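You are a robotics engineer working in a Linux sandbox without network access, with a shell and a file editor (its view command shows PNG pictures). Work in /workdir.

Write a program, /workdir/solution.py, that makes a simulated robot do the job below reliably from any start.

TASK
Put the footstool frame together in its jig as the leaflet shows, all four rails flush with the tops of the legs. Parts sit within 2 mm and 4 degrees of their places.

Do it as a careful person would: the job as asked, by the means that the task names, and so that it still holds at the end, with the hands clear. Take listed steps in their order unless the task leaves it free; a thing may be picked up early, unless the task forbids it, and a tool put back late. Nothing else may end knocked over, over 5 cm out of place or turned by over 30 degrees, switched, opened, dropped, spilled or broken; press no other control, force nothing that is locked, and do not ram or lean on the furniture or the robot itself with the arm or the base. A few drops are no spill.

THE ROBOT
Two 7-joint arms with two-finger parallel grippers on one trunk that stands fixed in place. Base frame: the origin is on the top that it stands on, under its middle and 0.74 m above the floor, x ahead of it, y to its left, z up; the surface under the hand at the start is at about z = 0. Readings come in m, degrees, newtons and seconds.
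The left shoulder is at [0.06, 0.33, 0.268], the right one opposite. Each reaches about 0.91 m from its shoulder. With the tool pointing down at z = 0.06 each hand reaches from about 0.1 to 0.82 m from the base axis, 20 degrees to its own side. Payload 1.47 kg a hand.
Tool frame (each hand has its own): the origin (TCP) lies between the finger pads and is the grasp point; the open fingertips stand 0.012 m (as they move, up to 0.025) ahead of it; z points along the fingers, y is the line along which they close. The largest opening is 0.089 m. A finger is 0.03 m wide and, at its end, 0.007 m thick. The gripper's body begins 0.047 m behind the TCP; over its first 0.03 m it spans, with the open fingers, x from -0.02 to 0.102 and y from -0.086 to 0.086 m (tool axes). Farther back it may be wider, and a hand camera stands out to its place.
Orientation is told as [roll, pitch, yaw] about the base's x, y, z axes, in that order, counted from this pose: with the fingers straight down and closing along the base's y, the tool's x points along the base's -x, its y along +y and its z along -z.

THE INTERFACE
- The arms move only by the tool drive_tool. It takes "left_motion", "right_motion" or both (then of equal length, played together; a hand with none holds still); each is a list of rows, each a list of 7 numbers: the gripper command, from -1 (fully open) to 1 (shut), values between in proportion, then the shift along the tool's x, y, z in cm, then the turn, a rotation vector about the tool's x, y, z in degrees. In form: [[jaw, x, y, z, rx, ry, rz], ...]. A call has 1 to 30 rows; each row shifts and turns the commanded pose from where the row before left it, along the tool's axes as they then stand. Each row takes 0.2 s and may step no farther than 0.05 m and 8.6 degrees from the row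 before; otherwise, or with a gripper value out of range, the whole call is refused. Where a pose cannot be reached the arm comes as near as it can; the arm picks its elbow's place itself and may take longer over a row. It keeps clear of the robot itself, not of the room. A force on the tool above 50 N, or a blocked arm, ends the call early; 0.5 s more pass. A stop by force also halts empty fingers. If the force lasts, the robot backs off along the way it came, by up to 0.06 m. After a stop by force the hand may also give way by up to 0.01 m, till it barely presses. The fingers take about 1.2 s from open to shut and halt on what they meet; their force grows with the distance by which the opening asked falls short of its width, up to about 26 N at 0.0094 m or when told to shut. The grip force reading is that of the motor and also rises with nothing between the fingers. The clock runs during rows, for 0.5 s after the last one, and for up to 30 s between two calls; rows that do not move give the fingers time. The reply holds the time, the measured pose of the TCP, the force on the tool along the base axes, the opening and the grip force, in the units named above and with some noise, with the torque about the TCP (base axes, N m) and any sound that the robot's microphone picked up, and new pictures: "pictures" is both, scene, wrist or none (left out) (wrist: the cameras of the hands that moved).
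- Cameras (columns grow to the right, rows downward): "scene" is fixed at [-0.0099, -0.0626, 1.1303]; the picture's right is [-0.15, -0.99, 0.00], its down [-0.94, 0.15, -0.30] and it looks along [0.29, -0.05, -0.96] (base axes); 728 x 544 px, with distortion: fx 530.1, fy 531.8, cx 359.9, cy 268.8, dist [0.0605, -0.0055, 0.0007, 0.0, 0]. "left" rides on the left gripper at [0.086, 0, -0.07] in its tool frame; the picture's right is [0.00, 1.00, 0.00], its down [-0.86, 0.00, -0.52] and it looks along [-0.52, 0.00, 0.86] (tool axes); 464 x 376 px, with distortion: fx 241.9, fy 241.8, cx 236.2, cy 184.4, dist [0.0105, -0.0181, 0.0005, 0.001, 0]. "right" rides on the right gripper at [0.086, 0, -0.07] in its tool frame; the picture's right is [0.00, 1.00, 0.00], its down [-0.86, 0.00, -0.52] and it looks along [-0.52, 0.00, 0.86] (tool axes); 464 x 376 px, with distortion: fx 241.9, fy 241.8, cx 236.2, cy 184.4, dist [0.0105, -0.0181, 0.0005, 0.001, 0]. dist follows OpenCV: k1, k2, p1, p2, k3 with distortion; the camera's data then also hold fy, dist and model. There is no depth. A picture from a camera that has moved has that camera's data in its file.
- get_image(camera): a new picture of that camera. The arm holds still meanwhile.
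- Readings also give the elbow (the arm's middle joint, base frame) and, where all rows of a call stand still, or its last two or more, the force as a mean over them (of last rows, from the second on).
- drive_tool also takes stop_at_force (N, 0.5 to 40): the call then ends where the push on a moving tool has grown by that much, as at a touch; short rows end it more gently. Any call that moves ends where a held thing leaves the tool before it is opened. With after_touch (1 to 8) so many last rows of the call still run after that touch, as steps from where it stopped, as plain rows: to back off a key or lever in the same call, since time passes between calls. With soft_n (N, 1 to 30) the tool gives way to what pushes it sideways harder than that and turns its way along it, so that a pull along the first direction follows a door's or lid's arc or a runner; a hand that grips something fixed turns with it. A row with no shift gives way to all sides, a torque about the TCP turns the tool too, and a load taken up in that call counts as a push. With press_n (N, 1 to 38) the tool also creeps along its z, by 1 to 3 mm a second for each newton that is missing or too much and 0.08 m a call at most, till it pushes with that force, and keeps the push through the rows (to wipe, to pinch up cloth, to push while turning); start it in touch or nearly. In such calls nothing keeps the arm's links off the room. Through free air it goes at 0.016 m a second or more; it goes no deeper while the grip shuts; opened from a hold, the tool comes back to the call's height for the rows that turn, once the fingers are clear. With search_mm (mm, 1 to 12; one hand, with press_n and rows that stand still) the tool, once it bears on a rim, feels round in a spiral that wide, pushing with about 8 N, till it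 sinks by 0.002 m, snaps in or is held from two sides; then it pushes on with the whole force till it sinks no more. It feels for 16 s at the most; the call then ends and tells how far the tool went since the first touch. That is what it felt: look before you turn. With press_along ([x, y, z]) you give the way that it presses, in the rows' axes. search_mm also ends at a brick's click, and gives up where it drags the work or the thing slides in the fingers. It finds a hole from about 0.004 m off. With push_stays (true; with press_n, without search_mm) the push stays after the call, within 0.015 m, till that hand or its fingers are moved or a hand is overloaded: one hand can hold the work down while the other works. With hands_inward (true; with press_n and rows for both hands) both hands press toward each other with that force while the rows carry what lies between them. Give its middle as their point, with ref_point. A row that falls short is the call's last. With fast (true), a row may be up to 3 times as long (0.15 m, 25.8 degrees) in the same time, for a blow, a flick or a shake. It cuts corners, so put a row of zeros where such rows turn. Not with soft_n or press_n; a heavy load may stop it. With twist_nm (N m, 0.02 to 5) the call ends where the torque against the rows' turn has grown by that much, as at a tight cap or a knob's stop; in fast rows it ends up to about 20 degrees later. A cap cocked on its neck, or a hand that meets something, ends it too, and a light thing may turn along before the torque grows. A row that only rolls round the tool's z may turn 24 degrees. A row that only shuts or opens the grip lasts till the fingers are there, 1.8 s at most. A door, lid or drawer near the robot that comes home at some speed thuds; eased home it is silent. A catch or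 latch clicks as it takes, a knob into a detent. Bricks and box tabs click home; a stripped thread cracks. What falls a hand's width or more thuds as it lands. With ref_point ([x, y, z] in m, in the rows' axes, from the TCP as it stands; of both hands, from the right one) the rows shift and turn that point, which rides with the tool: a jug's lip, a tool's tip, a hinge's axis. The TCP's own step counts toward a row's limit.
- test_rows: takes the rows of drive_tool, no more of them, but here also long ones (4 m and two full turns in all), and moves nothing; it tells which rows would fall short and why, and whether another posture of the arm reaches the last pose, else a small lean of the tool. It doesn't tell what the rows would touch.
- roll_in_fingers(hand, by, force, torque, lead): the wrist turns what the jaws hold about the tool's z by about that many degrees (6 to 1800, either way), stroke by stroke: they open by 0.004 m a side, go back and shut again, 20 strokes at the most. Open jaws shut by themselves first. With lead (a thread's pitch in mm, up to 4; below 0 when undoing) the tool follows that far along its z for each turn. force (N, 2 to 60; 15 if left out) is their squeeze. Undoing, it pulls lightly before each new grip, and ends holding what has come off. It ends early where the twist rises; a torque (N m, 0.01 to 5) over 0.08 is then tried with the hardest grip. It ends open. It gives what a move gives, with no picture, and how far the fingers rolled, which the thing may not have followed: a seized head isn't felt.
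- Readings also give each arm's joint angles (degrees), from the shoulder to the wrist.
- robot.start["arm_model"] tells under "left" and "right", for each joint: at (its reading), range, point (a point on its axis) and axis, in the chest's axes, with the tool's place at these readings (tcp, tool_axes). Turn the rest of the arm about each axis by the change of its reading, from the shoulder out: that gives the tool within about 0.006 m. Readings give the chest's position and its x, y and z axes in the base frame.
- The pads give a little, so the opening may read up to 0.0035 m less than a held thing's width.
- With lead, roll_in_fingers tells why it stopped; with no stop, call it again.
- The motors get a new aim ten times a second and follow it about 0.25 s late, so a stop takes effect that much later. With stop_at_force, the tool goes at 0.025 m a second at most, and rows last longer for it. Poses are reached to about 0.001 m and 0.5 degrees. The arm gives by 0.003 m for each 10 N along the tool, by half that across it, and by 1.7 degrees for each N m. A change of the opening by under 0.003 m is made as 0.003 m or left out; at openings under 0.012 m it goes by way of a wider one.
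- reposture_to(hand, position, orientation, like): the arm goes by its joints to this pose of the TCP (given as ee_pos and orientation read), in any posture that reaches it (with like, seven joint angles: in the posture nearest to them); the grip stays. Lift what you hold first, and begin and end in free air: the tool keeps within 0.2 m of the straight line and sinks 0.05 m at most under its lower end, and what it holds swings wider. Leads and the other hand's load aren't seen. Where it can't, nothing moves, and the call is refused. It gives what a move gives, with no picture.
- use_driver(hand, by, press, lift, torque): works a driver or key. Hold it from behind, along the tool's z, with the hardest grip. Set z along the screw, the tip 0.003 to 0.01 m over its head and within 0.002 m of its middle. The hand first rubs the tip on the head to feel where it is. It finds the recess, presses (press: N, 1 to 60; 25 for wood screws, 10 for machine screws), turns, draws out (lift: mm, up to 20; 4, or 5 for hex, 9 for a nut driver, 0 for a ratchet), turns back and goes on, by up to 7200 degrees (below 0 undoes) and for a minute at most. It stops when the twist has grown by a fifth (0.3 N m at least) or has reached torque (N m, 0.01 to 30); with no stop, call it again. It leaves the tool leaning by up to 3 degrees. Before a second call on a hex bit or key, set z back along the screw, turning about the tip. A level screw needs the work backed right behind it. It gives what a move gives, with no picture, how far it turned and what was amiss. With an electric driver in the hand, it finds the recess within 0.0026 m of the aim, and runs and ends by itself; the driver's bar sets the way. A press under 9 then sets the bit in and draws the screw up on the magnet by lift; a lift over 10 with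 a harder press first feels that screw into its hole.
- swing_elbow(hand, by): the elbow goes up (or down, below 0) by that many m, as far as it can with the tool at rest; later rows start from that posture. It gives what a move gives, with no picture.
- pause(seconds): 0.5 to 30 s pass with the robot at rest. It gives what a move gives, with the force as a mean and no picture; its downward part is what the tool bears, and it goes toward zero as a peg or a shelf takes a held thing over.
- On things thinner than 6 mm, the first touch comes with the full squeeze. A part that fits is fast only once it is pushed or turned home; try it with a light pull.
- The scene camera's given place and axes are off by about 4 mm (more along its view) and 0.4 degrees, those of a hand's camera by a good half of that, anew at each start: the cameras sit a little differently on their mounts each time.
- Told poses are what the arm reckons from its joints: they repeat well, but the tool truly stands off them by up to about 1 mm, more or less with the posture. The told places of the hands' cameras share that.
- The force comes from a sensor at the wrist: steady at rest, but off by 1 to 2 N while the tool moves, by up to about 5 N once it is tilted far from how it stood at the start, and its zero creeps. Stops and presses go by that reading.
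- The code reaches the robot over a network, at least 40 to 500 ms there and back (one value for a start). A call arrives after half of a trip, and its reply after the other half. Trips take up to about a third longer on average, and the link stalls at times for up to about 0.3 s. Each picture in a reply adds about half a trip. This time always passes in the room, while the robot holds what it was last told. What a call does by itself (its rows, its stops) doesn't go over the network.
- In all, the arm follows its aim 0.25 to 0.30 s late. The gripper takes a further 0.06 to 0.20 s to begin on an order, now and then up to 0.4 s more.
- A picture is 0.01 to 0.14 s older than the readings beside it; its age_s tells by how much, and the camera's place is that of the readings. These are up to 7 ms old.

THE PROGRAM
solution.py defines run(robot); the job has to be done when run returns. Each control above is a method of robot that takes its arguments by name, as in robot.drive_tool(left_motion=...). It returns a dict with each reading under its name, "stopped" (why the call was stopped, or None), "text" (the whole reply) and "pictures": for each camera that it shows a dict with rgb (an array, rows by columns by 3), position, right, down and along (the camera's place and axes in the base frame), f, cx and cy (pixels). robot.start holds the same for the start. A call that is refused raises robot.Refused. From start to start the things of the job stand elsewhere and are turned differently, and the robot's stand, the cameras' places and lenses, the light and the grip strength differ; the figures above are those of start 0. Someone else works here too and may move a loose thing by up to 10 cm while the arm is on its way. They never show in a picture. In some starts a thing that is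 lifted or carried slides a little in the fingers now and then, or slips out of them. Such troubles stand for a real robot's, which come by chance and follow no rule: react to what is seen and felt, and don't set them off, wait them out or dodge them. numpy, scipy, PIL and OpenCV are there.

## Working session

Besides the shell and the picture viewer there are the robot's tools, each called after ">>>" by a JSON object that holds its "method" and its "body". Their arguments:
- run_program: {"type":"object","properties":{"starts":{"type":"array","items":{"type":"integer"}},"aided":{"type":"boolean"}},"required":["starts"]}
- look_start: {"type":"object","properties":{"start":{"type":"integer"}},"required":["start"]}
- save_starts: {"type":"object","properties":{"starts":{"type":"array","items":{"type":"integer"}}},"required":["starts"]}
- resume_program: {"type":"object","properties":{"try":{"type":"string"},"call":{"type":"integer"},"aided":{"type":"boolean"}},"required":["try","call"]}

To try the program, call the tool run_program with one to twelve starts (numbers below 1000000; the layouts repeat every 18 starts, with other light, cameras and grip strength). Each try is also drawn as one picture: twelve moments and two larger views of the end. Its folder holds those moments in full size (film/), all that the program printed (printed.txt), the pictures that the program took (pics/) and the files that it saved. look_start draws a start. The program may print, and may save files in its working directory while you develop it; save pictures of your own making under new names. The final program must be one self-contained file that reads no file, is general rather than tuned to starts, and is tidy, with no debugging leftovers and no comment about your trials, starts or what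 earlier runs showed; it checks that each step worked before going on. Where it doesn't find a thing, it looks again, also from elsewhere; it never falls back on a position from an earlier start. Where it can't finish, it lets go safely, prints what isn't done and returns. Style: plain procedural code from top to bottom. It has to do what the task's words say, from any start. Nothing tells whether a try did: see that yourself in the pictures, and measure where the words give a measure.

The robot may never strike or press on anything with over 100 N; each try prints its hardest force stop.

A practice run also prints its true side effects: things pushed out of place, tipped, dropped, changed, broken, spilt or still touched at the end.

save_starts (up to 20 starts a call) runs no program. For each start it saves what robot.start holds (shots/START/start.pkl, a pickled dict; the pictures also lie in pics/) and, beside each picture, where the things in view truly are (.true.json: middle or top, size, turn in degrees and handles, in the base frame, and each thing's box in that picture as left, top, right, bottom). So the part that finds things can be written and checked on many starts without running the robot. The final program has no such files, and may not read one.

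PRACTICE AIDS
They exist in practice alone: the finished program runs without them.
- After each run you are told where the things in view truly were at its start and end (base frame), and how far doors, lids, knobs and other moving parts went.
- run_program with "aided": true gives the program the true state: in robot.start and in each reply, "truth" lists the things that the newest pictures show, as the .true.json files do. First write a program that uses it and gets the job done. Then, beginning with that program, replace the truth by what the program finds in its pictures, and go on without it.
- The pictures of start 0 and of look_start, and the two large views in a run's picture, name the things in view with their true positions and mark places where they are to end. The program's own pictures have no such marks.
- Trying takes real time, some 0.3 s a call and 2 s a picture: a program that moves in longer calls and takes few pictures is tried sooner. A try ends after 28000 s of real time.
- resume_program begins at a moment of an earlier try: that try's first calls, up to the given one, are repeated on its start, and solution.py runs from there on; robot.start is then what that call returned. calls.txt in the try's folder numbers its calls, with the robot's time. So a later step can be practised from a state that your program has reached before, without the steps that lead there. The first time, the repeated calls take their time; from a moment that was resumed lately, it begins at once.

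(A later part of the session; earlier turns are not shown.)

```bash
cd /workdir && cat src/5_task.py
```

```text
# ---------------------------------------------------------------- looking

OPEN = 0.0888
SURVEY = [(-40, 0.30, 0.42, 0, 15), (0, 0.36, 0.42, 0, 15), (35, 0.36, 0.42, 0, 15), (72, 0.30, 0.42, 0, 15),
          (50, 0.34, 0.40, 110, 5), (-20, 0.36, 0.40, -80, 5)]
SECOND_SURVEY = [(-70, 0.30, 0.36, 0, 10), (-30, 0.42, 0.36, 0, 20), (15, 0.46, 0.38, 0, 20), (50, 0.46, 0.36, 0, 10),
                 (60, 0.32, 0.34, 60, 0), (10, 0.26, 0.34, -60, 0)]


def look(job, hand, tag=''):
    job["reading"] = job["robot"].pause(seconds=0.5)
    view = make_view(job, hand, job["robot"].get_image(camera=hand)["pictures"][hand], opening_of(job, hand))
    view["reading"] = tool_of(job, hand)
    keep(tag, view, job)  # dev
    return view


def commanded(view, tool):
    """The pose to ask for so that the tool comes to a pose found in this view."""
    return view["reading"] @ inv(view["tool"]) @ tool


def park(job, hand):
    """Take an empty hand out of the way, and bring its arm back to the usual posture."""
    goal = pose_by_base(job, hand, *PARK)
    if not close(job["aim"][hand], goal, 0.01, 3) and not travel(job, hand, goal):
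        return False
    if np.abs(np.degrees(joints_of(job, hand)) - job["parked"][hand + "_joint angles"]).max() > 12:
        note('reposture', hand, np.degrees(joints_of(job, hand)))  # dev
        reposture(job, hand, goal)
    return True


def tour(job, stations):
    """Views from both hands at the given stations."""
    views = []
    for hand in HANDS:
        park(job, other_hand(hand))
        set_jaw(job, hand, OPEN)
        for station in stations:
            if follow_route(job, hand, pose_by_base(job, hand, *station)):
                views.append(look(job, hand, 'tour'))
        park(job, hand)
    return views


def remeasure(job, views, part):
    """Fit a seated part anew; returns the share of its edges found."""
    spreads = (0.0007, 0.0007, 0.0003 * len(views) ** 0.5, 0.15, 0.15, 1 if part["kind"] == "leg" else 0.4)
    pose, share, count = refine(views, part["kind"], part["pose"], spreads, bodies_of(job, part), (2, 1.5))
    note('remeasure', part["kind"], show(inv(job["jig"]) @ pose), round(share, 2), count)  # dev
    if share > 0.45 and count > 40:
        part["pose"] = pose
    return share


def is_home(job, part):
    """Whether a part sits in a seat and flush, with nothing missing beneath it. Until a short rail holds it, a long
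    rail has to be true enough lengthwise to take one."""
    kind, pose = part["kind"], part["pose"]
    if any(open_seats(job, other) for other in list(COUNT)[:list(COUNT).index(kind)]):
        return False
    seat = min(seats(job, kind), key=lambda seat: apart(seat, pose)[0])
    proud = outline(part)[:, 2].max() - job["jig"][2, 3] - FRAME_TOP
    astray = abs((inv(fitted_seat(job, kind, seat)) @ pose)[0, 3]) > 0.0011
    note('home?', kind, round(apart(seat, pose)[0] * 1000, 1), round(proud * 1000, 1), show(inv(fitted_seat(job, kind, seat)) @ pose))  # dev
    return apart(seat, pose)[0] < 0.0025 and proud < 0.0018 and not (kind == "long" and astray and len(open_seats(job, "short")) == 2)


def take_stock(job, views):
    """Work out from the views what sits in the jig and where the other parts are."""
    job["parts"] = parts_in(job, "seated")
    job["parts"] = [part for part in job["parts"] if remeasure(job, views, part) > 0.6]
    for kind in COUNT:
        for seat in open_seats(job, kind):
            part = {"kind": kind, "pose": seat, "state": "seated"}
            if remeasure(job, views, part) > 0.65:
                job["parts"].append(part)
    find_parts(job, views)
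    for part in parts_in(job, "loose"):
        if any(apart(seat, part["pose"])[0] < 0.003 for seat in open_seats(job, part["kind"])) and part["pose"][2, 2] > 0.99:
            part["state"] = "seated"
    for kind in COUNT:
        for part in parts_in(job, "seated", kind):
            part["state"] = "seated" if is_home(job, part) else "loose"


def survey(job):
    """Find everything afresh, looking from more places if something is missing."""
    views = []
    for stations in (SURVEY, SECOND_SURVEY):
        views += tour(job, stations)
        if job["jig"] is None:
            find_jig(job, views)
        if job["jig"] is None:
            continue
        if job["leaflet"] is None:
            job["leaflet"] = find_leaflet(views)
        take_stock(job, views)
        if len(job["parts"]) == sum(COUNT.values()):
            return


def recheck(job, view, part):
    """Fit a loose part anew in a close view; it counts as lost if it is no longer there."""
    pose, share, count = refine([view], part["kind"], part["pose"], (0.003, 0.003, 0.0005, 0.15, 0.15, 2),
                                bodies_of(job, part), (5, 3, 2, 1.5))
    note('recheck', part["kind"], show(inv(part["pose"]) @ pose), round(share, 2), count)  # dev
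    if count > 30 and share > 0.45:
        part["pose"] = pose
        return True
    if count > 60 and share < 0.25:
        part["state"] = "lost"
    return False


# ---------------------------------------------------------------- taking and letting go

def holds(job, hand):
    return abs(opening_of(job, hand) + 0.001 - job["load"][hand]["width"]) < 0.004


def measure_grip(view, part, spreads, reaches=(3, 2, 1.5), start=None):
    """A held part's pose in the tool frame, and the share of its edges found there."""
    pose = view["tool"] @ (part["grip"] if start is None else start)
    pose, share, count = refine([view], part["kind"], pose, spreads, reaches=reaches, frame=view["tool"])
    return inv(view["tool"]) @ pose, share * (count > 15)


def follow_grip(view, part):
    """Keep track of a held part that may have slid in the fingers; returns whether it was seen."""
    grip, share = measure_grip(view, part, (0.003, 0.0003, 0.003, 0.1, 2, 0.15))
    slides = np.array([view["tool"] @ shift(x, 0, z) @ turn(Y, pitch) @ part["grip"] for x in steps(0.012, 0.0015)
                       for z in steps(0.016, 0.002) for pitch in steps(8, 1)])
    start = inv(view["tool"]) @ best_match([view], part["kind"], slides)
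    slid, slid_share = measure_grip(view, part, (0.003, 0.0003, 0.003, 0.1, 2, 0.15), start=start)
    note('grip', show(grip @ inv(part["grip"])), round(share, 2), 'slid', show(slid @ inv(part["grip"])), round(slid_share, 2))  # dev
    if slid_share > share + 0.05:
        grip, share = slid, slid_share
    if close(inv(grip), inv(part["grip"]), 0.001, 0.7):
        grip, share = measure_grip(view, part, (0.0005, 0.0003, 0.0002, 0.1, 0.15, 0.15), (2, 1.5))
    if share > 0.4:
        part["grip"], part["pose"] = grip, view["tool"] @ grip
    note('   grip now', show(grip), round(share, 2))  # dev
    return share > 0.4


def back_away(job, hand):
    drive(job, hand, [job["aim"][hand] @ shift(z=-0.01)], step=0.005)
    drive(job, hand, [job["aim"][hand] @ shift(z=0.01 - BACK_OFF)], step=0.02)


def let_go(job, hand, opening):
    """Open the fingers and draw them off the part."""
    part, job["load"][hand] = job["load"][hand], None
    set_jaw(job, hand, part["width"] + 0.006)
    if opening > part["width"] + 0.009:
        set_jaw(job, hand, opening)
    back_away(job, hand)


def close_on(job, hand, part, grasp, loose):
    """Grip a part that lies between the fingers and see how it sits; returns whether it is held. A part that lay
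    loose on something uneven, or hung in the air, may have turned to suit the fingers."""
    set_jaw(job, hand, 0)
    part["grip"], part["width"] = inv(grasp), gripped_width(part["kind"], grasp)
    job["load"][hand] = part
    view = look(job, hand, 'gripped')
    start = inv(view["tool"]) @ part["pose"]
    start[1, 3] = part["grip"][1, 3]
    spreads = (0.002, 0.001, 0.001, 0.3, 0.7, 0.5) if loose else (0.002, 0.001, 0.0005, 0.2, 0.2, 0.5)
    part["grip"], share = measure_grip(view, part, spreads, (5, 3, 2, 1.5), start)
    note('gripped', opening_of(job, hand), job["reading"][hand + "_grip_force"], show(part["grip"]), round(share, 2), force_of(job, hand))  # dev
    return holds(job, hand)


def take(job, move):
    """Pick up a part; returns whether it is in the hand."""
    hand, part, grasp = move["hand"], move["part"], move["grasp"]
    set_jaw(job, hand, move["opening"])
    if not travel(job, hand, part["pose"] @ grasp @ shift(z=-BACK_OFF)) or not in_reach(job, hand, [part["pose"] @ grasp]):
        return False
    view = look(job, hand, 'above')
    near = [other for other in parts_in(job, "loose") if other is not part and apart(other["pose"], part["pose"])[0] < 0.2]
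    for other in near:
        recheck(job, view, other)
    if not recheck(job, view, part) or any(other["state"] == "lost" for other in near):
        part["state"] = "lost"
        return False
    goal, underside = commanded(view, part["pose"] @ grasp), outline(part)[:, 2]
    drive(job, hand, [goal @ shift(z=-BACK_OFF)])
    if drive(job, hand, [goal], step=0.005, stop_at_force=6) and recheck(job, look(job, hand, 'around'), part):
        if close_on(job, hand, part, grasp, np.abs(part["pose"][2, :3]).max() < 0.9997 or underside.min() > 0.003):
            part["state"] = "held"
            return drive(job, hand, [raised(job["aim"][hand], 0.015 + min(0.03, underside.min()))], step=0.005) and holds(job, hand)
        job["load"][hand] = None
        set_jaw(job, hand, move["opening"])
    part["state"] = "lost"
    back_away(job, hand)
    return False


def lower(job, hand, level, step, force):
    """Go straight down to a height of the TCP, or until the push has grown by a force; returns what is left to go."""
    aim = job["aim"][hand]
    if aim[2, 3] > level:
        drive(job, hand, [raised(aim, level - aim[2, 3])], step=step, stop_at_force=force)
    note('lower', round((aim[2, 3] - level) * 1000, 1), '->', round((tool_of(job, hand)[2, 3] - level) * 1000, 1), force_of(job, hand), job["reading"][hand + "_wrist_torque"])  # dev
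    return tool_of(job, hand)[2, 3] - level


def lower_to_rest(job, hand, level, force):
    """Go down until the load rests on something; returns how far above the expected height that is."""
    if lower(job, hand, level + 0.003, 0.002, force) > 0.002:
        return lower(job, hand, level - 0.003, 0.0007, 3) - 0.003
    return lower(job, hand, level - 0.004, 0.0007, 4) - 0.004


def stand_down(job, hand, spot, opening):
    """Put the held part on a spot of the table; returns whether it rests there."""
    part = job["load"][hand]
    if not travel(job, hand, raised(spot, 0.03) @ inv(part["grip"])) or not holds(job, hand):
        return False
    view = look(job, hand, 'spot')
    follow_grip(view, part)
    goal = commanded(view, spot @ inv(part["grip"]))
    if not drive(job, hand, [raised(goal, 0.02)], step=0.01, degrees=3) or not holds(job, hand):
        return False
    lower_to_rest(job, hand, goal[2, 3], 5)
    part["pose"], part["state"] = spot, "loose"
    let_go(job, hand, opening)
    return recheck(job, look(job, hand, 'stood'), part)


def pass_over(job, giver, pose, grasp):
    """Pass the held part, brought to a pose in the air, to the other hand; returns whether that one has it now."""
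    part, taker = job["load"][giver], other_hand(giver)
    if not travel(job, giver, pose @ inv(part["grip"])) or not holds(job, giver):
        return False
    if not follow_grip(look(job, giver, 'offer'), part):
        return False
    offered = dict(part, state="loose")
    job["parts"].append(offered)
    set_jaw(job, taker, gripped_width(part["kind"], grasp) + 0.025)
    ready = travel(job, taker, part["pose"] @ grasp @ shift(z=-BACK_OFF))
    job["parts"].pop()
    if not ready:
        return False
    for back in (0.04, 0.0, 0.0):
        view = look(job, taker, 'meet')
        pose, share, count = refine([view], part["kind"], part["pose"], (0.002, 0.002, 0.002, 1, 1, 1), reaches=(6, 4, 2, 1.5))
        note('meet', show(inv(part["pose"]) @ pose), share, count)  # dev
        part["pose"] = pose
        if share < 0.4 or not holds(job, giver) \
                or not drive(job, taker, [commanded(view, pose @ grasp @ shift(z=-back))], step=0.005, stop_at_force=5):
            back_away(job, taker)
            return False
    if not close_on(job, taker, part, grasp, True):
        let_go(job, taker, OPEN)
        part.update(offered, state="held")
        return False
    job["load"][giver] = offered
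    let_go(job, giver, offered["width"] + 0.02)
    return park(job, giver) and holds(job, taker)


def empty_hand(job, hand):
    """Put what a hand still holds on a free spot of the table, or else gently down where it is."""
    part = job["load"][hand]
    if holds(job, hand):
        drive(job, hand, [raised(job["aim"][hand], 0.04)], step=0.005, stop_at_force=10)
        park(job, other_hand(hand))
        follow_grip(look(job, hand, 'empty'), part)
        for spot in itertools.islice(any_spots(with_hands_parked(job), hand, part, inv(part["grip"])), 8):
            if not holds(job, hand):
                break
            stand_down(job, hand, spot, part["width"] + 0.02)
            if job["load"][hand] is None:
                return
    if holds(job, hand):
        lower(job, hand, 0.0, 0.005, 4)
        let_go(job, hand, part["width"] + 0.01)
    else:
        note('DROPPED', hand, part["kind"], show(tool_of(job, hand)))  # dev
        job["load"][hand] = None
        drive(job, hand, [raised(job["aim"][hand], 0.06)], step=0.02)
    part["state"] = "lost"


# ---------------------------------------------------------------- seating

RIM = {"leg": JIG_TOP - POCKET_FLOOR, "long": RAIL_HEIGHT, "short": RAIL_HEIGHT}


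def fitted_seat(job, kind, seat, notches=0.25):
    """A seat moved to suit the parts that are in the jig; a short rail goes by the legs' slots and, with the given
    weight, by the long rails' notches."""
    if kind == "leg":
        return seat
    slots = [moved(part["pose"], [[0, 0, LEG_HEIGHT / 2 - RAIL_HEIGHT / 2]])[0] for part in parts_in(job, "seated", "leg")]
    crossings = [notch for part in parts_in(job, "seated", "long")
                 for notch in moved(part["pose"], np.outer([-1, 1], NOTCH_AT["long"] * X))]
    joints = []
    for end in moved(seat, np.outer([-1, 1], NOTCH_AT[kind] * X)):
        nearest = [min(points, key=lambda point: np.linalg.norm(point - end)) for points in (slots, crossings) if points]
        joints.append(nearest[0] if kind == "long" else np.average(nearest, axis=0, weights=(1 - notches, notches)))
    way = joints[1] - joints[0]
    return shift(*np.mean(joints, axis=0)[:2], seat[2, 3]) @ turn(Z, np.degrees(np.arctan2(way[1], way[0])))


def sight_seat(job, hand):
    """A view placed against the jig, with the held part and the parts close below measured in it."""
    part, view = job["load"][hand], look(job, hand, 'seat')
    if not holds(job, hand) or not follow_grip(view, part):
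        return None
    locate(job, view)
    part["pose"] = view["tool"] @ part["grip"]
    for other in parts_in(job, "seated"):
        if part["kind"] != "leg" and apart(other["pose"], view["camera"])[0] < 0.23:
            remeasure(job, [view], other)
    return view


def pass_rim(job, hand, seat):
    """Ease the held part past the rim of its seat, looking again and aiming a little differently each time that it
    is held up. Returns the last view, or None if it does not go in."""
    part = job["load"][hand]
    kind = part["kind"]
    for attempt in range(8):
        view = sight_seat(job, hand)
        if view is None:
            return None
        aside = 0.00035 * np.sqrt(attempt) * np.exp(2.4j * attempt)
        target = fitted_seat(job, kind, seat)
        hover = commanded(view, raised(target, RIM[kind] + 0.003) @ shift(aside.real, aside.imag) @ inv(part["grip"]))
        drive(job, hand, [raised(hover, 0.008)], step=0.01, degrees=3)
        drive(job, hand, [hover], step=0.003, stop_at_force=4)
        free = force_of(job, hand)[2]
        def err(): return show(inv(target) @ view["tool"] @ inv(view["reading"]) @ tool_of(job, hand) @ part["grip"])  # dev
        before = err(), job["reading"][hand + "_wrist_torque"]  # dev
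        left = lower(job, hand, hover[2, 3] - 0.011, 0.001, 6)
        note('TAP', kind, attempt, *before, err(), job["reading"]["stopped"] is not None, round(force_of(job, hand)[2] - free, 1), job["reading"][hand + "_wrist_torque"])  # dev
        if not holds(job, hand):
            return None
        if left < 0.0015 and not job["reading"]["stopped"] and force_of(job, hand)[2] - free < 2.5:
            return view
        drive(job, hand, [raised(job["aim"][hand], hover[2, 3] + 0.012 - job["aim"][hand][2, 3])], step=0.004)
    return None


def line_up(job, hand, seat, height):
    """Slide a rail that is in the legs' slots until its notches stand true; returns the last view."""
    part = job["load"][hand]
    for attempt in range(5):
        view = sight_seat(job, hand)
        if view is None:
            return None
        target = raised(fitted_seat(job, part["kind"], seat, 0.75), height)
        off = inv(target) @ part["pose"]
        note('line up', show(off), force_of(job, hand))  # dev
        if abs(off[0, 3]) < 0.0003 and abs(off[2, 0]) < 0.015 or attempt == 4:
            return view
        drive(job, hand, [commanded(view, target @ inv(part["grip"]))], step=0.002, degrees=1, stop_at_force=6)


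def confirm_seat(job, hand, part):
    """Look at a part that was just put in, and at its neighbours; returns whether it is seen in its seat."""
    set_jaw(job, hand, OPEN)
    view = look(job, hand, 'seated')
    locate(job, view)
    for other in parts_in(job, "seated"):
        if other is not part and apart(other["pose"], part["pose"])[0] < 0.14:
            remeasure(job, [view], other)
    return remeasure(job, [view], part) > 0.55


def press_home(job, hand, part):
    """Press a rail down with the shut fingers, just inside each of its two joints."""
    set_jaw(job, hand, 0)
    ends = np.array([-1, 1]) * (NOTCH_AT[part["kind"]] - 0.04) * np.sign(part["pose"][:3, 0] @ -job["aim"][hand][:3, 0])
    facing = turn(Z, 0 if part["pose"][:3, 0] @ job["aim"][hand][:3, 0] < 0 else 180) @ DOWN
    for end in (*ends[::-1], ends[1]):
        touch = part["pose"] @ shift(end, 0, RAIL_HEIGHT / 2 + fingertip(0)) @ facing
        if drive(job, hand, [raised(touch, 0.045)], step=0.02, degrees=5):
            lower(job, hand, touch[2, 3] - 0.006, 0.003, 16)
        drive(job, hand, [raised(touch, 0.045)], step=0.01)


def seat_load(job, hand):
    """Put the held part into a seat and let go; returns whether it is in."""
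    part = job["load"][hand]
    kind = part["kind"]
    seat, cost = best_seat(with_hands_parked(job), hand, part, inv(part["grip"]))
    if not np.isfinite(cost) or not travel(job, hand, raised(seat, RIM[kind] + CLEARANCE) @ inv(part["grip"])):
        return False
    view = pass_rim(job, hand, seat)
    if view is not None and kind != "leg":
        height = 0.005 + (kind == "short") * RAIL_HEIGHT / 2
        lower(job, hand, commanded(view, raised(seat, height) @ inv(part["grip"]))[2, 3], 0.002, 8)
        view = line_up(job, hand, seat, height)
    if view is None:
        return False
    target = fitted_seat(job, kind, seat, 0.75)
    proud = lower_to_rest(job, hand, commanded(view, target @ inv(part["grip"]))[2, 3], 9)
    note('PROUD', kind, round(proud * 1000, 1))  # dev
    part["pose"], part["state"] = target, "seated"
    let_go(job, hand, part["width"] + 0.02)
    if proud < 0.002 and confirm_seat(job, hand, part):
        return True
    if kind != "leg":
        press_home(job, hand, part)
    return confirm_seat(job, hand, part) and proud < 0.002


# ---------------------------------------------------------------- the job

def carry_out(job, move):
    hand = move["hand"]
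    note('MOVE', hand, move["part"]["kind"], show(move["part"]["pose"]), show(move["grasp"]), round(move["cost"], 1), move["opening"], list(move)[5:])  # dev
    if not park(job, other_hand(hand)) or not take(job, move):
        return False
    if "spot" in move:
        return stand_down(job, hand, move["spot"], move["opening"])
    if "meeting" in move:
        if not pass_over(job, hand, *move["meeting"]):
            return False
        hand = other_hand(hand)
    return seat_load(job, hand)


def same_move(a, b):
    return a["hand"] == b["hand"] and close(a["part"]["pose"] @ a["grasp"], b["part"]["pose"] @ b["grasp"], 0.008, 6)


def assemble(job):
    """Seat the parts in the leaflet's order. After a setback, and at the end, everything is looked at afresh."""
    failed, surveyed = [], True
    for _ in range(45):
        if _time.time() - _T0 > _CAP: return note('CAP')  # dev
        kind = next((kind for kind in COUNT if open_seats(job, kind)), None)
        moves = possible_moves(job, kind) if kind else ()
        move = next((move for move in moves if not any(same_move(move, other) for other in failed)), None)
        if move is None and surveyed:
            return
        if move is not None:
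            before, surveyed = dict(move["part"]), False
            if carry_out(job, move):
                continue
            note('FAILED')  # dev
            if "grip" not in move["part"] or move["part"]["grip"] is before.get("grip"):
                failed.append(dict(move, part=before))
                if move["part"]["state"] == before["state"] and not job["reading"]["stopped"]:
                    continue
            for hand in HANDS:
                if job["load"][hand] is not None:
                    empty_hand(job, hand)
        survey(job)
        surveyed = True


def run(robot):
    job = {"robot": robot, "reading": robot.start, "arms": {hand: arm_model(robot.start, hand) for hand in HANDS},
           "jig": None, "leaflet": None, "parts": [], "load": dict.fromkeys(HANDS), "jaw": dict.fromkeys(HANDS, -1.0),
           "camera_error": dict.fromkeys(HANDS, np.eye(4))}
    job["aim"] = {hand: tool_of(job, hand) for hand in HANDS}
    job["parked"] = {hand + "_joint angles": np.degrees(postures(job["arms"][hand], [pose_by_base(job, hand, *PARK)])[0][0])
                     for hand in HANDS}
    _JOB['job'] = job  # dev
    try:  # dev
        work(job)
    finally:  # dev
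        dump()  # dev


def work(job):
    for hand in HANDS:
        drive(job, hand, [raised(job["aim"][hand], PARK[2] - job["aim"][hand][2, 3])])
    for hand in HANDS:
        reposture(job, hand, pose_by_base(job, hand, *PARK))
    survey(job)
    if job["jig"] is None:
        print("Not done: the jig was not found.")
        return
    assemble(job)
    for hand in HANDS:
        park(job, hand)
    missing = [f"{len(open_seats(job, kind))} {NAMES[kind]}" for kind in COUNT if open_seats(job, kind)]
    print("Not done, still to be seated: " + ", ".join(missing) if missing else "The frame is together in its jig.")
```

```bash
cd /workdir && grep -E "MOVE|FAILED|DROPPED|found|PROUD|no route|not arrived|out of reach|CAP|hub" runs/014_start17/printed.txt | cut -c1-260 | head -120
```

```text
[86|156] found long (104.4 -105.4 18.0 | 0.01 0.02 96.47) 0.92
[86|156] found long (276.4 -296.9 18.5 | 0.00 0.02 165.32) 0.91
[86|156] found leg (210.7 328.9 75.3 | -0.02 0.01 -11.25) 0.88
[86|156] found leg (267.1 173.1 75.3 | -0.02 -0.03 53.54) 0.85
[86|156] found leg (456.1 235.2 75.6 | -0.03 -0.04 38.28) 0.84
[86|156] found leg (303.7 296.7 75.3 | -0.01 0.00 25.77) 0.83
[86|156] found short (425.9 -442.9 18.5 | 0.01 0.01 -128.51) 0.83
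[86|156] found short (160.8 -425.9 6.1 | -90.00 -0.00 174.47) 0.78
[86|167] MOVE right leg (267.1 173.1 75.3 | -0.02 -0.03 53.54) (0.0 0.0 50.0 | 180.00 0.00 -0.00) 3.7 0.06 []
[150|237] not arrived right [0.0042 0.0799] stopped in row 6 (right hand): the force on the tool changed by as much as was asked; the commanded pose now lies on the row's line, as far along as the tool got
[150|237] PROUD leg 0.2
[157|247] MOVE left leg (456.1 235.2 75.6 | -0.03 -0.04 38.28) (0.0 0.0 50.0 | 180.00 0.00 -90.00) 3.8 0.06 []
[202|307] not arrived left [0.0047 0.1615] stopped in row 8 (left hand): the force on the tool changed by as much as was asked; the commanded pose now lies on the row's line, as far along as the tool got
[202|307] PROUD leg 0.7
[209|317] MOVE left leg (302.9 296.6 75.3 | 0.02 -0.06 25.71) (0.0 0.0 50.0 | 180.00 0.00 -0.00) 5.4 0.06 []
[233|344] not arrived left [0.0243 0.3496] stopped in row 17 (left hand): the held thing left the tool; the commanded pose is now the measured one
[233|344] FAILED
[233|344] DROPPED left leg (396.0 76.7 171.6 | 179.90 -0.20 0.20)
[313|469] found long (276.3 -296.9 18.7 | -0.00 0.03 165.30) 0.92
[313|469] found leg (210.7 328.8 75.4 | 0.01 0.02 -11.22) 0.9
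[313|469] found long (104.5 -105.3 18.1 | 0.01 0.01 96.45) 0.89
[313|469] found leg (370.7 75.0 46.3 | -96.19 -89.85 177.86) 0.89
[313|469] found short (425.7 -442.6 18.7 | 0.01 0.01 -128.55) 0.85
[313|469] found short (160.7 -426.0 6.1 | -90.00 0.00 174.46) 0.78
[313|473] MOVE left leg (370.7 75.0 46.3 | -96.19 -89.85 177.86) (18.3 0.0 0.0 | 180.00 -60.00 180.00) 4.9 0.06 ['spot']
[353|500] not arrived left [0.0318 0.3057] stopped in row 11 (left hand): the force on the tool changed by as much as was asked; the commanded pose now lies on the row's line, as far along as the tool got
[356|502] FAILED
[437|616] found long (276.3 -296.7 18.6 | 0.00 0.02 165.32) 0.92
[437|616] found leg (398.3 24.3 46.1 | 89.95 -0.58 -13.73) 0.89
[437|616] found leg (210.7 328.9 75.3 | 0.02 0.00 78.86) 0.89
[437|616] found long (104.4 -105.3 18.1 | 0.01 0.03 96.49) 0.89
[437|616] found short (425.9 -442.5 18.7 | -0.01 -0.01 51.49) 0.82
[437|616] found short (160.9 -425.8 6.2 | 90.00 0.00 -5.56) 0.79
[437|620] MOVE left leg (398.3 24.3 46.1 | 89.95 -0.58 -13.73) (0.0 18.3 0.0 | -180.00 -60.00 -90.00) 5.2 0.06 ['spot']
[492|683] not arrived left [0.0039 0.1854] stopped in row 10 (left hand): the force on the tool changed by as much as was asked; the commanded pose now lies on the row's line, as far along as the tool got
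[498|691] MOVE left leg (380.5 250.9 74.4 | -0.00 -0.10 -0.33) (0.0 0.0 50.0 | 180.00 0.00 -0.00) 4.2 0.06 []
[533|736] not arrived left [0.0045 0.1815] stopped in row 8 (left hand): the force on the tool changed by as much as was asked; the commanded pose now lies on the row's line, as far along as the tool got
[533|736] PROUD leg 0.5
[540|745] MOVE left leg (209.7 328.4 75.1 | 0.05 -0.01 79.49) (0.0 0.0 53.1 | -180.00 15.00 -90.00) 8.2 0.06 []
[573|791] not arrived left [0.0048 0.1699] stopped in row 6 (left hand): the force on the tool changed by as much as was asked; the commanded pose now lies on the row's line, as far along as the tool got
[573|791] PROUD leg 0.8
[580|800] MOVE right long (276.3 -296.7 18.6 | 0.00 0.02 165.32) (-40.0 0.0 15.9 | 180.00 15.00 180.00) 7.0 0.032 []
[639|889] not arrived right [0.0046 0.0961] stopped in row 8 (right hand): the force on the tool changed by as much as was asked; the commanded pose now lies on the row's line, as far along as the tool got
[639|889] PROUD long 0.6
[646|897] MOVE right long (104.4 -105.3 18.1 | 0.01 0.03 96.49) (-40.0 0.0 15.9 | 180.00 -15.00 180.00) 13.2 0.032 []
[668|929] no route right (107.3 -145.0 47.6 | 179.87 -15.01 -83.60) (255.8 -10.0 215.8 | 179.85 -14.98 90.01)
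[668|929] hub right 20 0
[668|935] no route right (107.3 -145.0 47.6 | 179.87 -15.01 -83.60) (398.4 -207.0 420.0 | 180.00 0.00 20.00)
[668|935] hub right 20 90
[668|938] no route right (107.3 -145.0 47.6 | 179.87 -15.01 -83.60) (398.4 -207.0 420.0 | 180.00 0.00 110.00)
[668|938] hub right 20 -90
[668|942] no route right (107.3 -145.0 47.6 | 179.87 -15.01 -83.60) (398.4 -207.0 420.0 | 180.00 0.00 -70.00)
[668|942] hub right -20 0
[668|945] no route right (107.3 -145.0 47.6 | 179.87 -15.01 -83.60) (398.4 -453.2 420.0 | 180.00 0.00 -20.00)
[668|945] hub right -20 90
[668|949] no route right (107.3 -145.0 47.6 | 179.87 -15.01 -83.60) (398.4 -453.2 420.0 | 180.00 0.00 70.00)
[668|949] hub right -20 -90
[668|951] no route right (107.3 -145.0 47.6 | 179.87 -15.01 -83.60) (398.4 -453.2 420.0 | -180.00 0.00 -110.00)
[668|951] FAILED
[697|992] no route right (107.3 -145.0 87.5 | 179.86 -15.00 -83.61) (320.1 200.1 63.8 | 179.87 -15.02 0.03)
[697|992] hub right 20 0
[697|995] no route right (107.3 -145.0 87.5 | 179.86 -15.00 -83.61) (398.4 -207.0 420.0 | 180.00 0.00 20.00)
[697|995] hub right 20 90
[697|999] no route right (107.3 -145.0 87.5 | 179.86 -15.00 -83.61) (398.4 -207.0 420.0 | 180.00 0.00 110.00)
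[697|999] hub right 20 -90
[697|1002] no route right (107.3 -145.0 87.5 | 179.86 -15.00 -83.61) (398.4 -207.0 420.0 | 180.00 0.00 -70.00)
[697|1002] hub right -20 0
[697|1005] no route right (107.3 -145.0 87.5 | 179.86 -15.00 -83.61) (398.4 -453.2 420.0 | 180.00 0.00 -20.00)
[697|1005] hub right -20 90
[697|1009] no route right (107.3 -145.0 87.5 | 179.86 -15.00 -83.61) (398.4 -453.2 420.0 | 180.00 0.00 70.00)
[697|1009] hub right -20 -90
[697|1012] no route right (107.3 -145.0 87.5 | 179.86 -15.00 -83.61) (398.4 -453.2 420.0 | -180.00 0.00 -110.00)
[697|1015] no route right (107.3 -145.0 87.5 | 179.86 -15.00 -83.61) (358.2 328.4 63.8 | 179.87 -15.02 45.03)
[697|1015] hub right 20 0
[697|1018] no route right (107.3 -145.0 87.5 | 179.86 -15.00 -83.61) (398.4 -207.0 420.0 | 180.00 0.00 20.00)
[697|1018] hub right 20 90
[697|1021] no route right (107.3 -145.0 87.5 | 179.86 -15.00 -83.61) (398.4 -207.0 420.0 | 180.00 0.00 110.00)
[697|1021] hub right 20 -90
[697|1024] no route right (107.3 -145.0 87.5 | 179.86 -15.00 -83.61) (398.4 -207.0 420.0 | 180.00 0.00 -70.00)
[697|1024] hub right -20 0
[697|1027] no route right (107.3 -145.0 87.5 | 179.86 -15.00 -83.61) (398.4 -453.2 420.0 | 180.00 0.00 -20.00)
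[697|1027] hub right -20 90
[697|1030] no route right (107.3 -145.0 87.5 | 179.86 -15.00 -83.61) (398.4 -453.2 420.0 | 180.00 0.00 70.00)
[697|1030] hub right -20 -90
[697|1033] no route right (107.3 -145.0 87.5 | 179.86 -15.00 -83.61) (398.4 -453.2 420.0 | -180.00 0.00 -110.00)
[697|1036] no route right (107.3 -145.0 87.5 | 179.86 -15.00 -83.61) (408.2 328.4 63.8 | 179.87 -15.02 45.03)
[697|1036] hub right 20 0
[697|1039] no route right (107.3 -145.0 87.5 | 179.86 -15.00 -83.61) (398.4 -207.0 420.0 | 180.00 0.00 20.00)
[697|1039] hub right 20 90
[697|1042] no route right (107.3 -145.0 87.5 | 179.86 -15.00 -83.61) (398.4 -207.0 420.0 | 180.00 0.00 110.00)
[697|1042] hub right 20 -90
[697|1045] no route right (107.3 -145.0 87.5 | 179.86 -15.00 -83.61) (398.4 -207.0 420.0 | 180.00 0.00 -70.00)
[697|1045] hub right -20 0
[697|1048] no route right (107.3 -145.0 87.5 | 179.86 -15.00 -83.61) (398.4 -453.2 420.0 | 180.00 0.00 -20.00)
[697|1048] hub right -20 90
[697|1051] no route right (107.3 -145.0 87.5 | 179.86 -15.00 -83.61) (398.4 -453.2 420.0 | 180.00 0.00 70.00)
[697|1051] hub right -20 -90
[697|1055] no route right (107.3 -145.0 87.5 | 179.86 -15.00 -83.61) (398.4 -453.2 420.0 | -180.00 0.00 -110.00)
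[697|1058] no route right (107.3 -145.0 87.5 | 179.86 -15.00 -83.61) (420.1 300.1 63.8 | 179.87 -15.02 0.03)
[697|1058] hub right 20 0
[697|1061] no route right (107.3 -145.0 87.5 | 179.86 -15.00 -83.61) (398.4 -207.0 420.0 | 180.00 0.00 20.00)
[697|1061] hub right 20 90
[697|1063] no route right (107.3 -145.0 87.5 | 179.86 -15.00 -83.61) (398.4 -207.0 420.0 | 180.00 0.00 110.00)
[697|1063] hub right 20 -90
[697|1066] no route right (107.3 -145.0 87.5 | 179.86 -15.00 -83.61) (398.4 -207.0 420.0 | 180.00 0.00 -70.00)
[697|1066] hub right -20 0
[697|1069] no route right (107.3 -145.0 87.5 | 179.86 -15.00 -83.61) (398.4 -453.2 420.0 | 180.00 0.00 -20.00)
[697|1069] hub right -20 90
[697|1072] no route right (107.3 -145.0 87.5 | 179.86 -15.00 -83.61) (398.4 -453.2 420.0 | 180.00 0.00 70.00)
[697|1072] hub right -20 -90
[697|1074] no route right (107.3 -145.0 87.5 | 179.86 -15.00 -83.61) (398.4 -453.2 420.0 | -180.00 0.00 -110.00)
[731|1114] not arrived right [0.0323 0.121 ] stopped in row 13 (right hand): the force on the tool changed by as much as was asked; the commanded pose now lies on the row's line, as far along as the tool got
[820|1232] found long (103.9 -104.9 18.1 | 0.01 0.03 96.36) 0.91
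[820|1232] found short (425.9 -442.6 18.4 | 0.01 0.01 -128.51) 0.84
[820|1232] found short (160.8 -425.8 6.0 | 90.00 -0.00 -5.58) 0.79
[820|1232] MOVE right long (103.9 -104.9 18.1 | 0.01 0.03 96.36) (-40.0 0.0 15.9 | 180.00 -15.00 180.00) 13.3 0.032 []
[853|1267] no route right (106.4 -144.4 47.7 | 179.88 -15.04 -83.75) (255.9 -9.8 216.2 | 179.86 -14.99 90.18)
[853|1267] hub right 20 0
[853|1270] no route right (106.4 -144.4 47.7 | 179.88 -15.04 -83.75) (398.4 -207.0 420.0 | 180.00 0.00 20.00)
[853|1270] hub right 20 90
```

View /workdir/runs/014_start17/film.png

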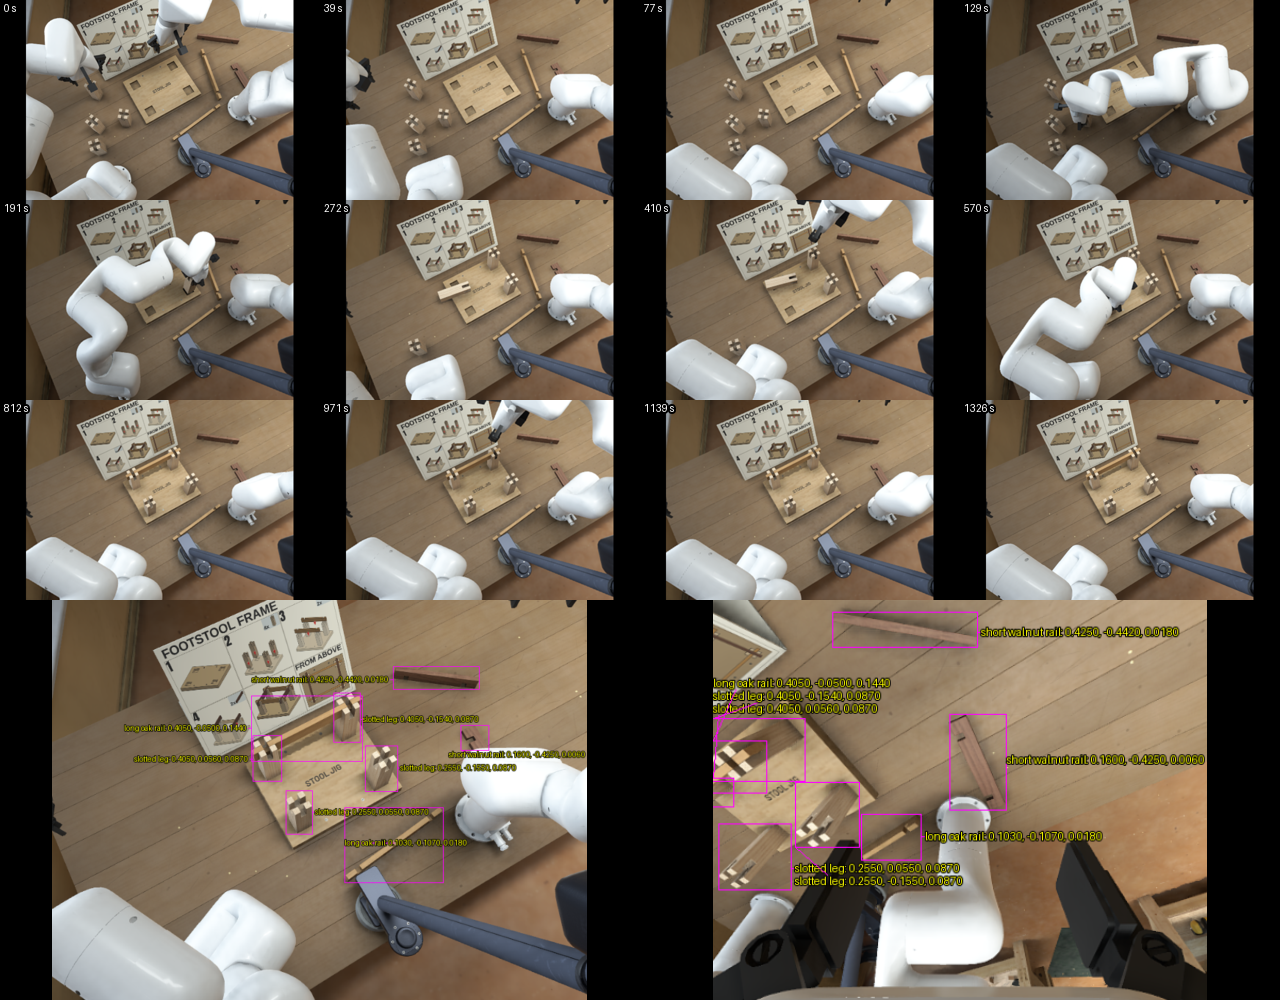

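```bash
cd /workdir && grep -E "MOVE|FAILED|DROPPED|found|PROUD|no route|left the|out of reach|CAP" runs/014_start1/printed.txt | cut -c1-170 | head -150
```

```text
[92|156] found long (291.0 -182.0 18.1 | -0.00 0.01 -2.72) 0.89
[92|156] found long (470.2 -278.2 17.7 | -0.01 -0.03 170.75) 0.86
[92|156] found short (288.6 -344.1 18.1 | 0.00 0.02 -177.43) 0.85
[92|156] found leg (170.8 296.2 75.7 | 0.01 0.01 34.81) 0.81
[92|156] found short (203.2 -464.8 18.3 | 0.01 0.00 -151.57) 0.81
[92|156] found leg (237.5 263.1 75.8 | 0.01 0.00 78.18) 0.8
[92|171] found leg (343.9 222.6 75.5 | -0.01 0.01 132.45) 0.74
[92|171] found leg (345.4 294.3 75.7 | 0.03 0.04 46.17) 0.73
[92|179] MOVE left leg (343.9 222.6 75.5 | -0.01 0.01 132.45) (0.0 0.0 50.0 | 180.00 0.00 180.00) 4.5 0.06 []
[160|248] PROUD leg 0.2
[167|259] MOVE left leg (345.0 294.8 75.6 | 0.03 0.02 46.36) (0.0 0.0 50.0 | 180.00 0.00 -0.00) 4.5 0.06 []
[210|317] PROUD leg 0.3
[218|327] MOVE left leg (237.6 262.6 75.4 | 0.01 -0.00 77.95) (0.0 0.0 53.1 | -180.00 15.00 -90.00) 5.6 0.06 []
[254|373] PROUD leg 1.0
[261|383] MOVE left leg (170.6 295.6 75.4 | 0.04 -0.00 35.18) (0.0 0.0 53.1 | -180.00 15.00 -90.00) 10.8 0.06 []
[295|437] PROUD leg 1.2
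[302|447] MOVE right long (470.2 -278.2 17.7 | -0.01 -0.03 170.75) (-40.0 0.0 12.9 | 180.00 0.00 180.00) 7.0 0.032 []
[370|542] PROUD long -0.6
[378|551] MOVE right long (291.0 -182.0 18.1 | -0.00 0.01 -2.72) (55.0 -0.0 12.9 | 180.00 0.00 -0.00) 10.2 0.023 []
[426|618] PROUD long -0.0
[434|627] MOVE right short (288.2 -345.3 18.1 | 0.04 0.00 -177.45) (-28.0 0.0 15.9 | 180.00 15.00 180.00) 6.5 0.032 []
[480|696] PROUD short 9.6
[511|733] FAILED
[602|834] found short (332.0 105.5 155.4 | -0.25 5.48 0.10) 0.81
[602|834] found short (203.2 -464.7 18.4 | -0.01 -0.01 28.46) 0.8
[602|836] MOVE left short (332.0 105.5 155.4 | -0.25 5.48 0.10) (0.0 0.0 12.9 | 180.00 0.00 -0.00) 2.2 0.032 ['spot']
[651|904] MOVE right long (254.9 -0.1 144.1 | -0.16 0.03 -90.27) (-40.0 0.0 12.9 | 180.00 0.00 180.00) 6.5 0.032 []
[709|987] PROUD long -0.2
[718|996] MOVE left short (430.9 450.4 17.9 | -0.00 -0.01 -2.96) (28.0 -0.0 12.9 | 180.00 0.00 -0.00) 6.0 0.032 []
[775|1084] PROUD short -4.2
[783|1094] MOVE right short (203.2 -464.7 18.4 | -0.01 -0.01 28.46) (28.0 -0.0 15.9 | 180.00 15.00 -0.00) 12.1 0.032 []
[833|1163] PROUD short 0.1
[928|1284] found short (331.7 105.3 141.8 | -0.30 -10.88 -179.84) 0.87
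[928|1284] found long (437.3 118.8 31.9 | -87.99 0.10 -83.28) 0.83
[928|1284] found leg (379.5 13.6 45.9 | -151.28 -89.87 -117.78) 0.82
[928|1302] MOVE right short (330.8 -105.3 144.6 | 0.02 0.01 -0.05) (0.0 0.0 12.9 | 180.00 0.00 -0.00) 2.3 0.032 ['spot']
[998|1400] MOVE left short (331.7 105.3 141.8 | -0.30 -10.88 -179.84) (0.0 0.0 12.9 | 180.00 0.00 180.00) 2.2 0.032 ['spot']
[1063|1497] MOVE left long (254.8 0.2 144.2 | -0.17 0.06 -90.02) (0.0 0.0 12.9 | 180.00 0.00 -0.00) 2.2 0.032 ['spot']
[1093|1521] FAILED
[1183|1635] found leg (379.4 13.6 45.9 | 132.62 -89.86 -41.64) 0.84
[1183|1635] found long (354.2 346.5 18.0 | 0.00 -0.01 90.53) 0.81
[1183|1635] found long (438.4 119.1 32.1 | -89.55 -0.03 -98.74) 0.8
[1183|1642] found short (430.2 -349.7 18.2 | 0.01 -0.00 -179.56) 0.85
[1183|1642] found short (427.8 451.8 18.9 | -0.01 0.01 -179.71) 0.84
[1183|1662] MOVE right leg (379.4 13.6 45.9 | 132.62 -89.86 -41.64) (17.1 0.0 55.0 | 0.00 75.00 -180.00) 5.3 0.06 ['spot']
[1259|1744] MOVE left long (439.4 117.1 32.1 | -89.56 -0.03 -98.87) (0.0 -21.3 0.0 | -90.00 0.00 0.00) 4.5 0.055999999999999994 ['spot']
[1311|1803] MOVE right leg (430.4 -250.9 20.1 | 16.98 -90.00 -17.20) (18.3 0.0 0.0 | 180.00 60.00 -0.00) 5.5 0.06 ['spot']
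[1337|1833] out of reach right right hand would fall short: row 5, 6, 7 (row 5: joint 5, 6 at its end (1 is at the shoulder); short by 0.003 m and 7.0 degrees; another po
[1366|1875] MOVE right leg (381.8 -250.4 75.1 | -0.02 -0.00 0.07) (0.0 0.0 50.0 | 180.00 0.00 -0.00) 6.3 0.06 []
[1404|1924] PROUD leg 0.2
[1412|1936] MOVE left long (431.5 549.5 6.0 | -90.00 -0.01 -0.22) (39.0 -21.3 -0.0 | -90.00 0.00 0.00) 4.2 0.055999999999999994 ['meeting']
[1442|1968] not arrived left [1.435000e-01 1.592655e+02] stopped in row 5 (left hand): the held thing left the tool; the commanded pose is now the measured one
[1442|1968] FAILED
[1442|1968] DROPPED left long (453.7 544.1 67.8 | 177.10 2.80 17.20)
[1525|2073] found long (430.2 546.3 6.7 | 90.00 0.02 -172.82) 0.91
[1525|2074] found short (430.4 -349.6 18.3 | 0.01 0.00 -179.57) 0.87
[1525|2074] found short (428.0 451.8 18.9 | 0.01 -0.01 0.30) 0.82
[1525|2074] found long (354.1 346.5 17.9 | 0.00 0.00 -89.47) 0.8
[1525|2074] CAP
```

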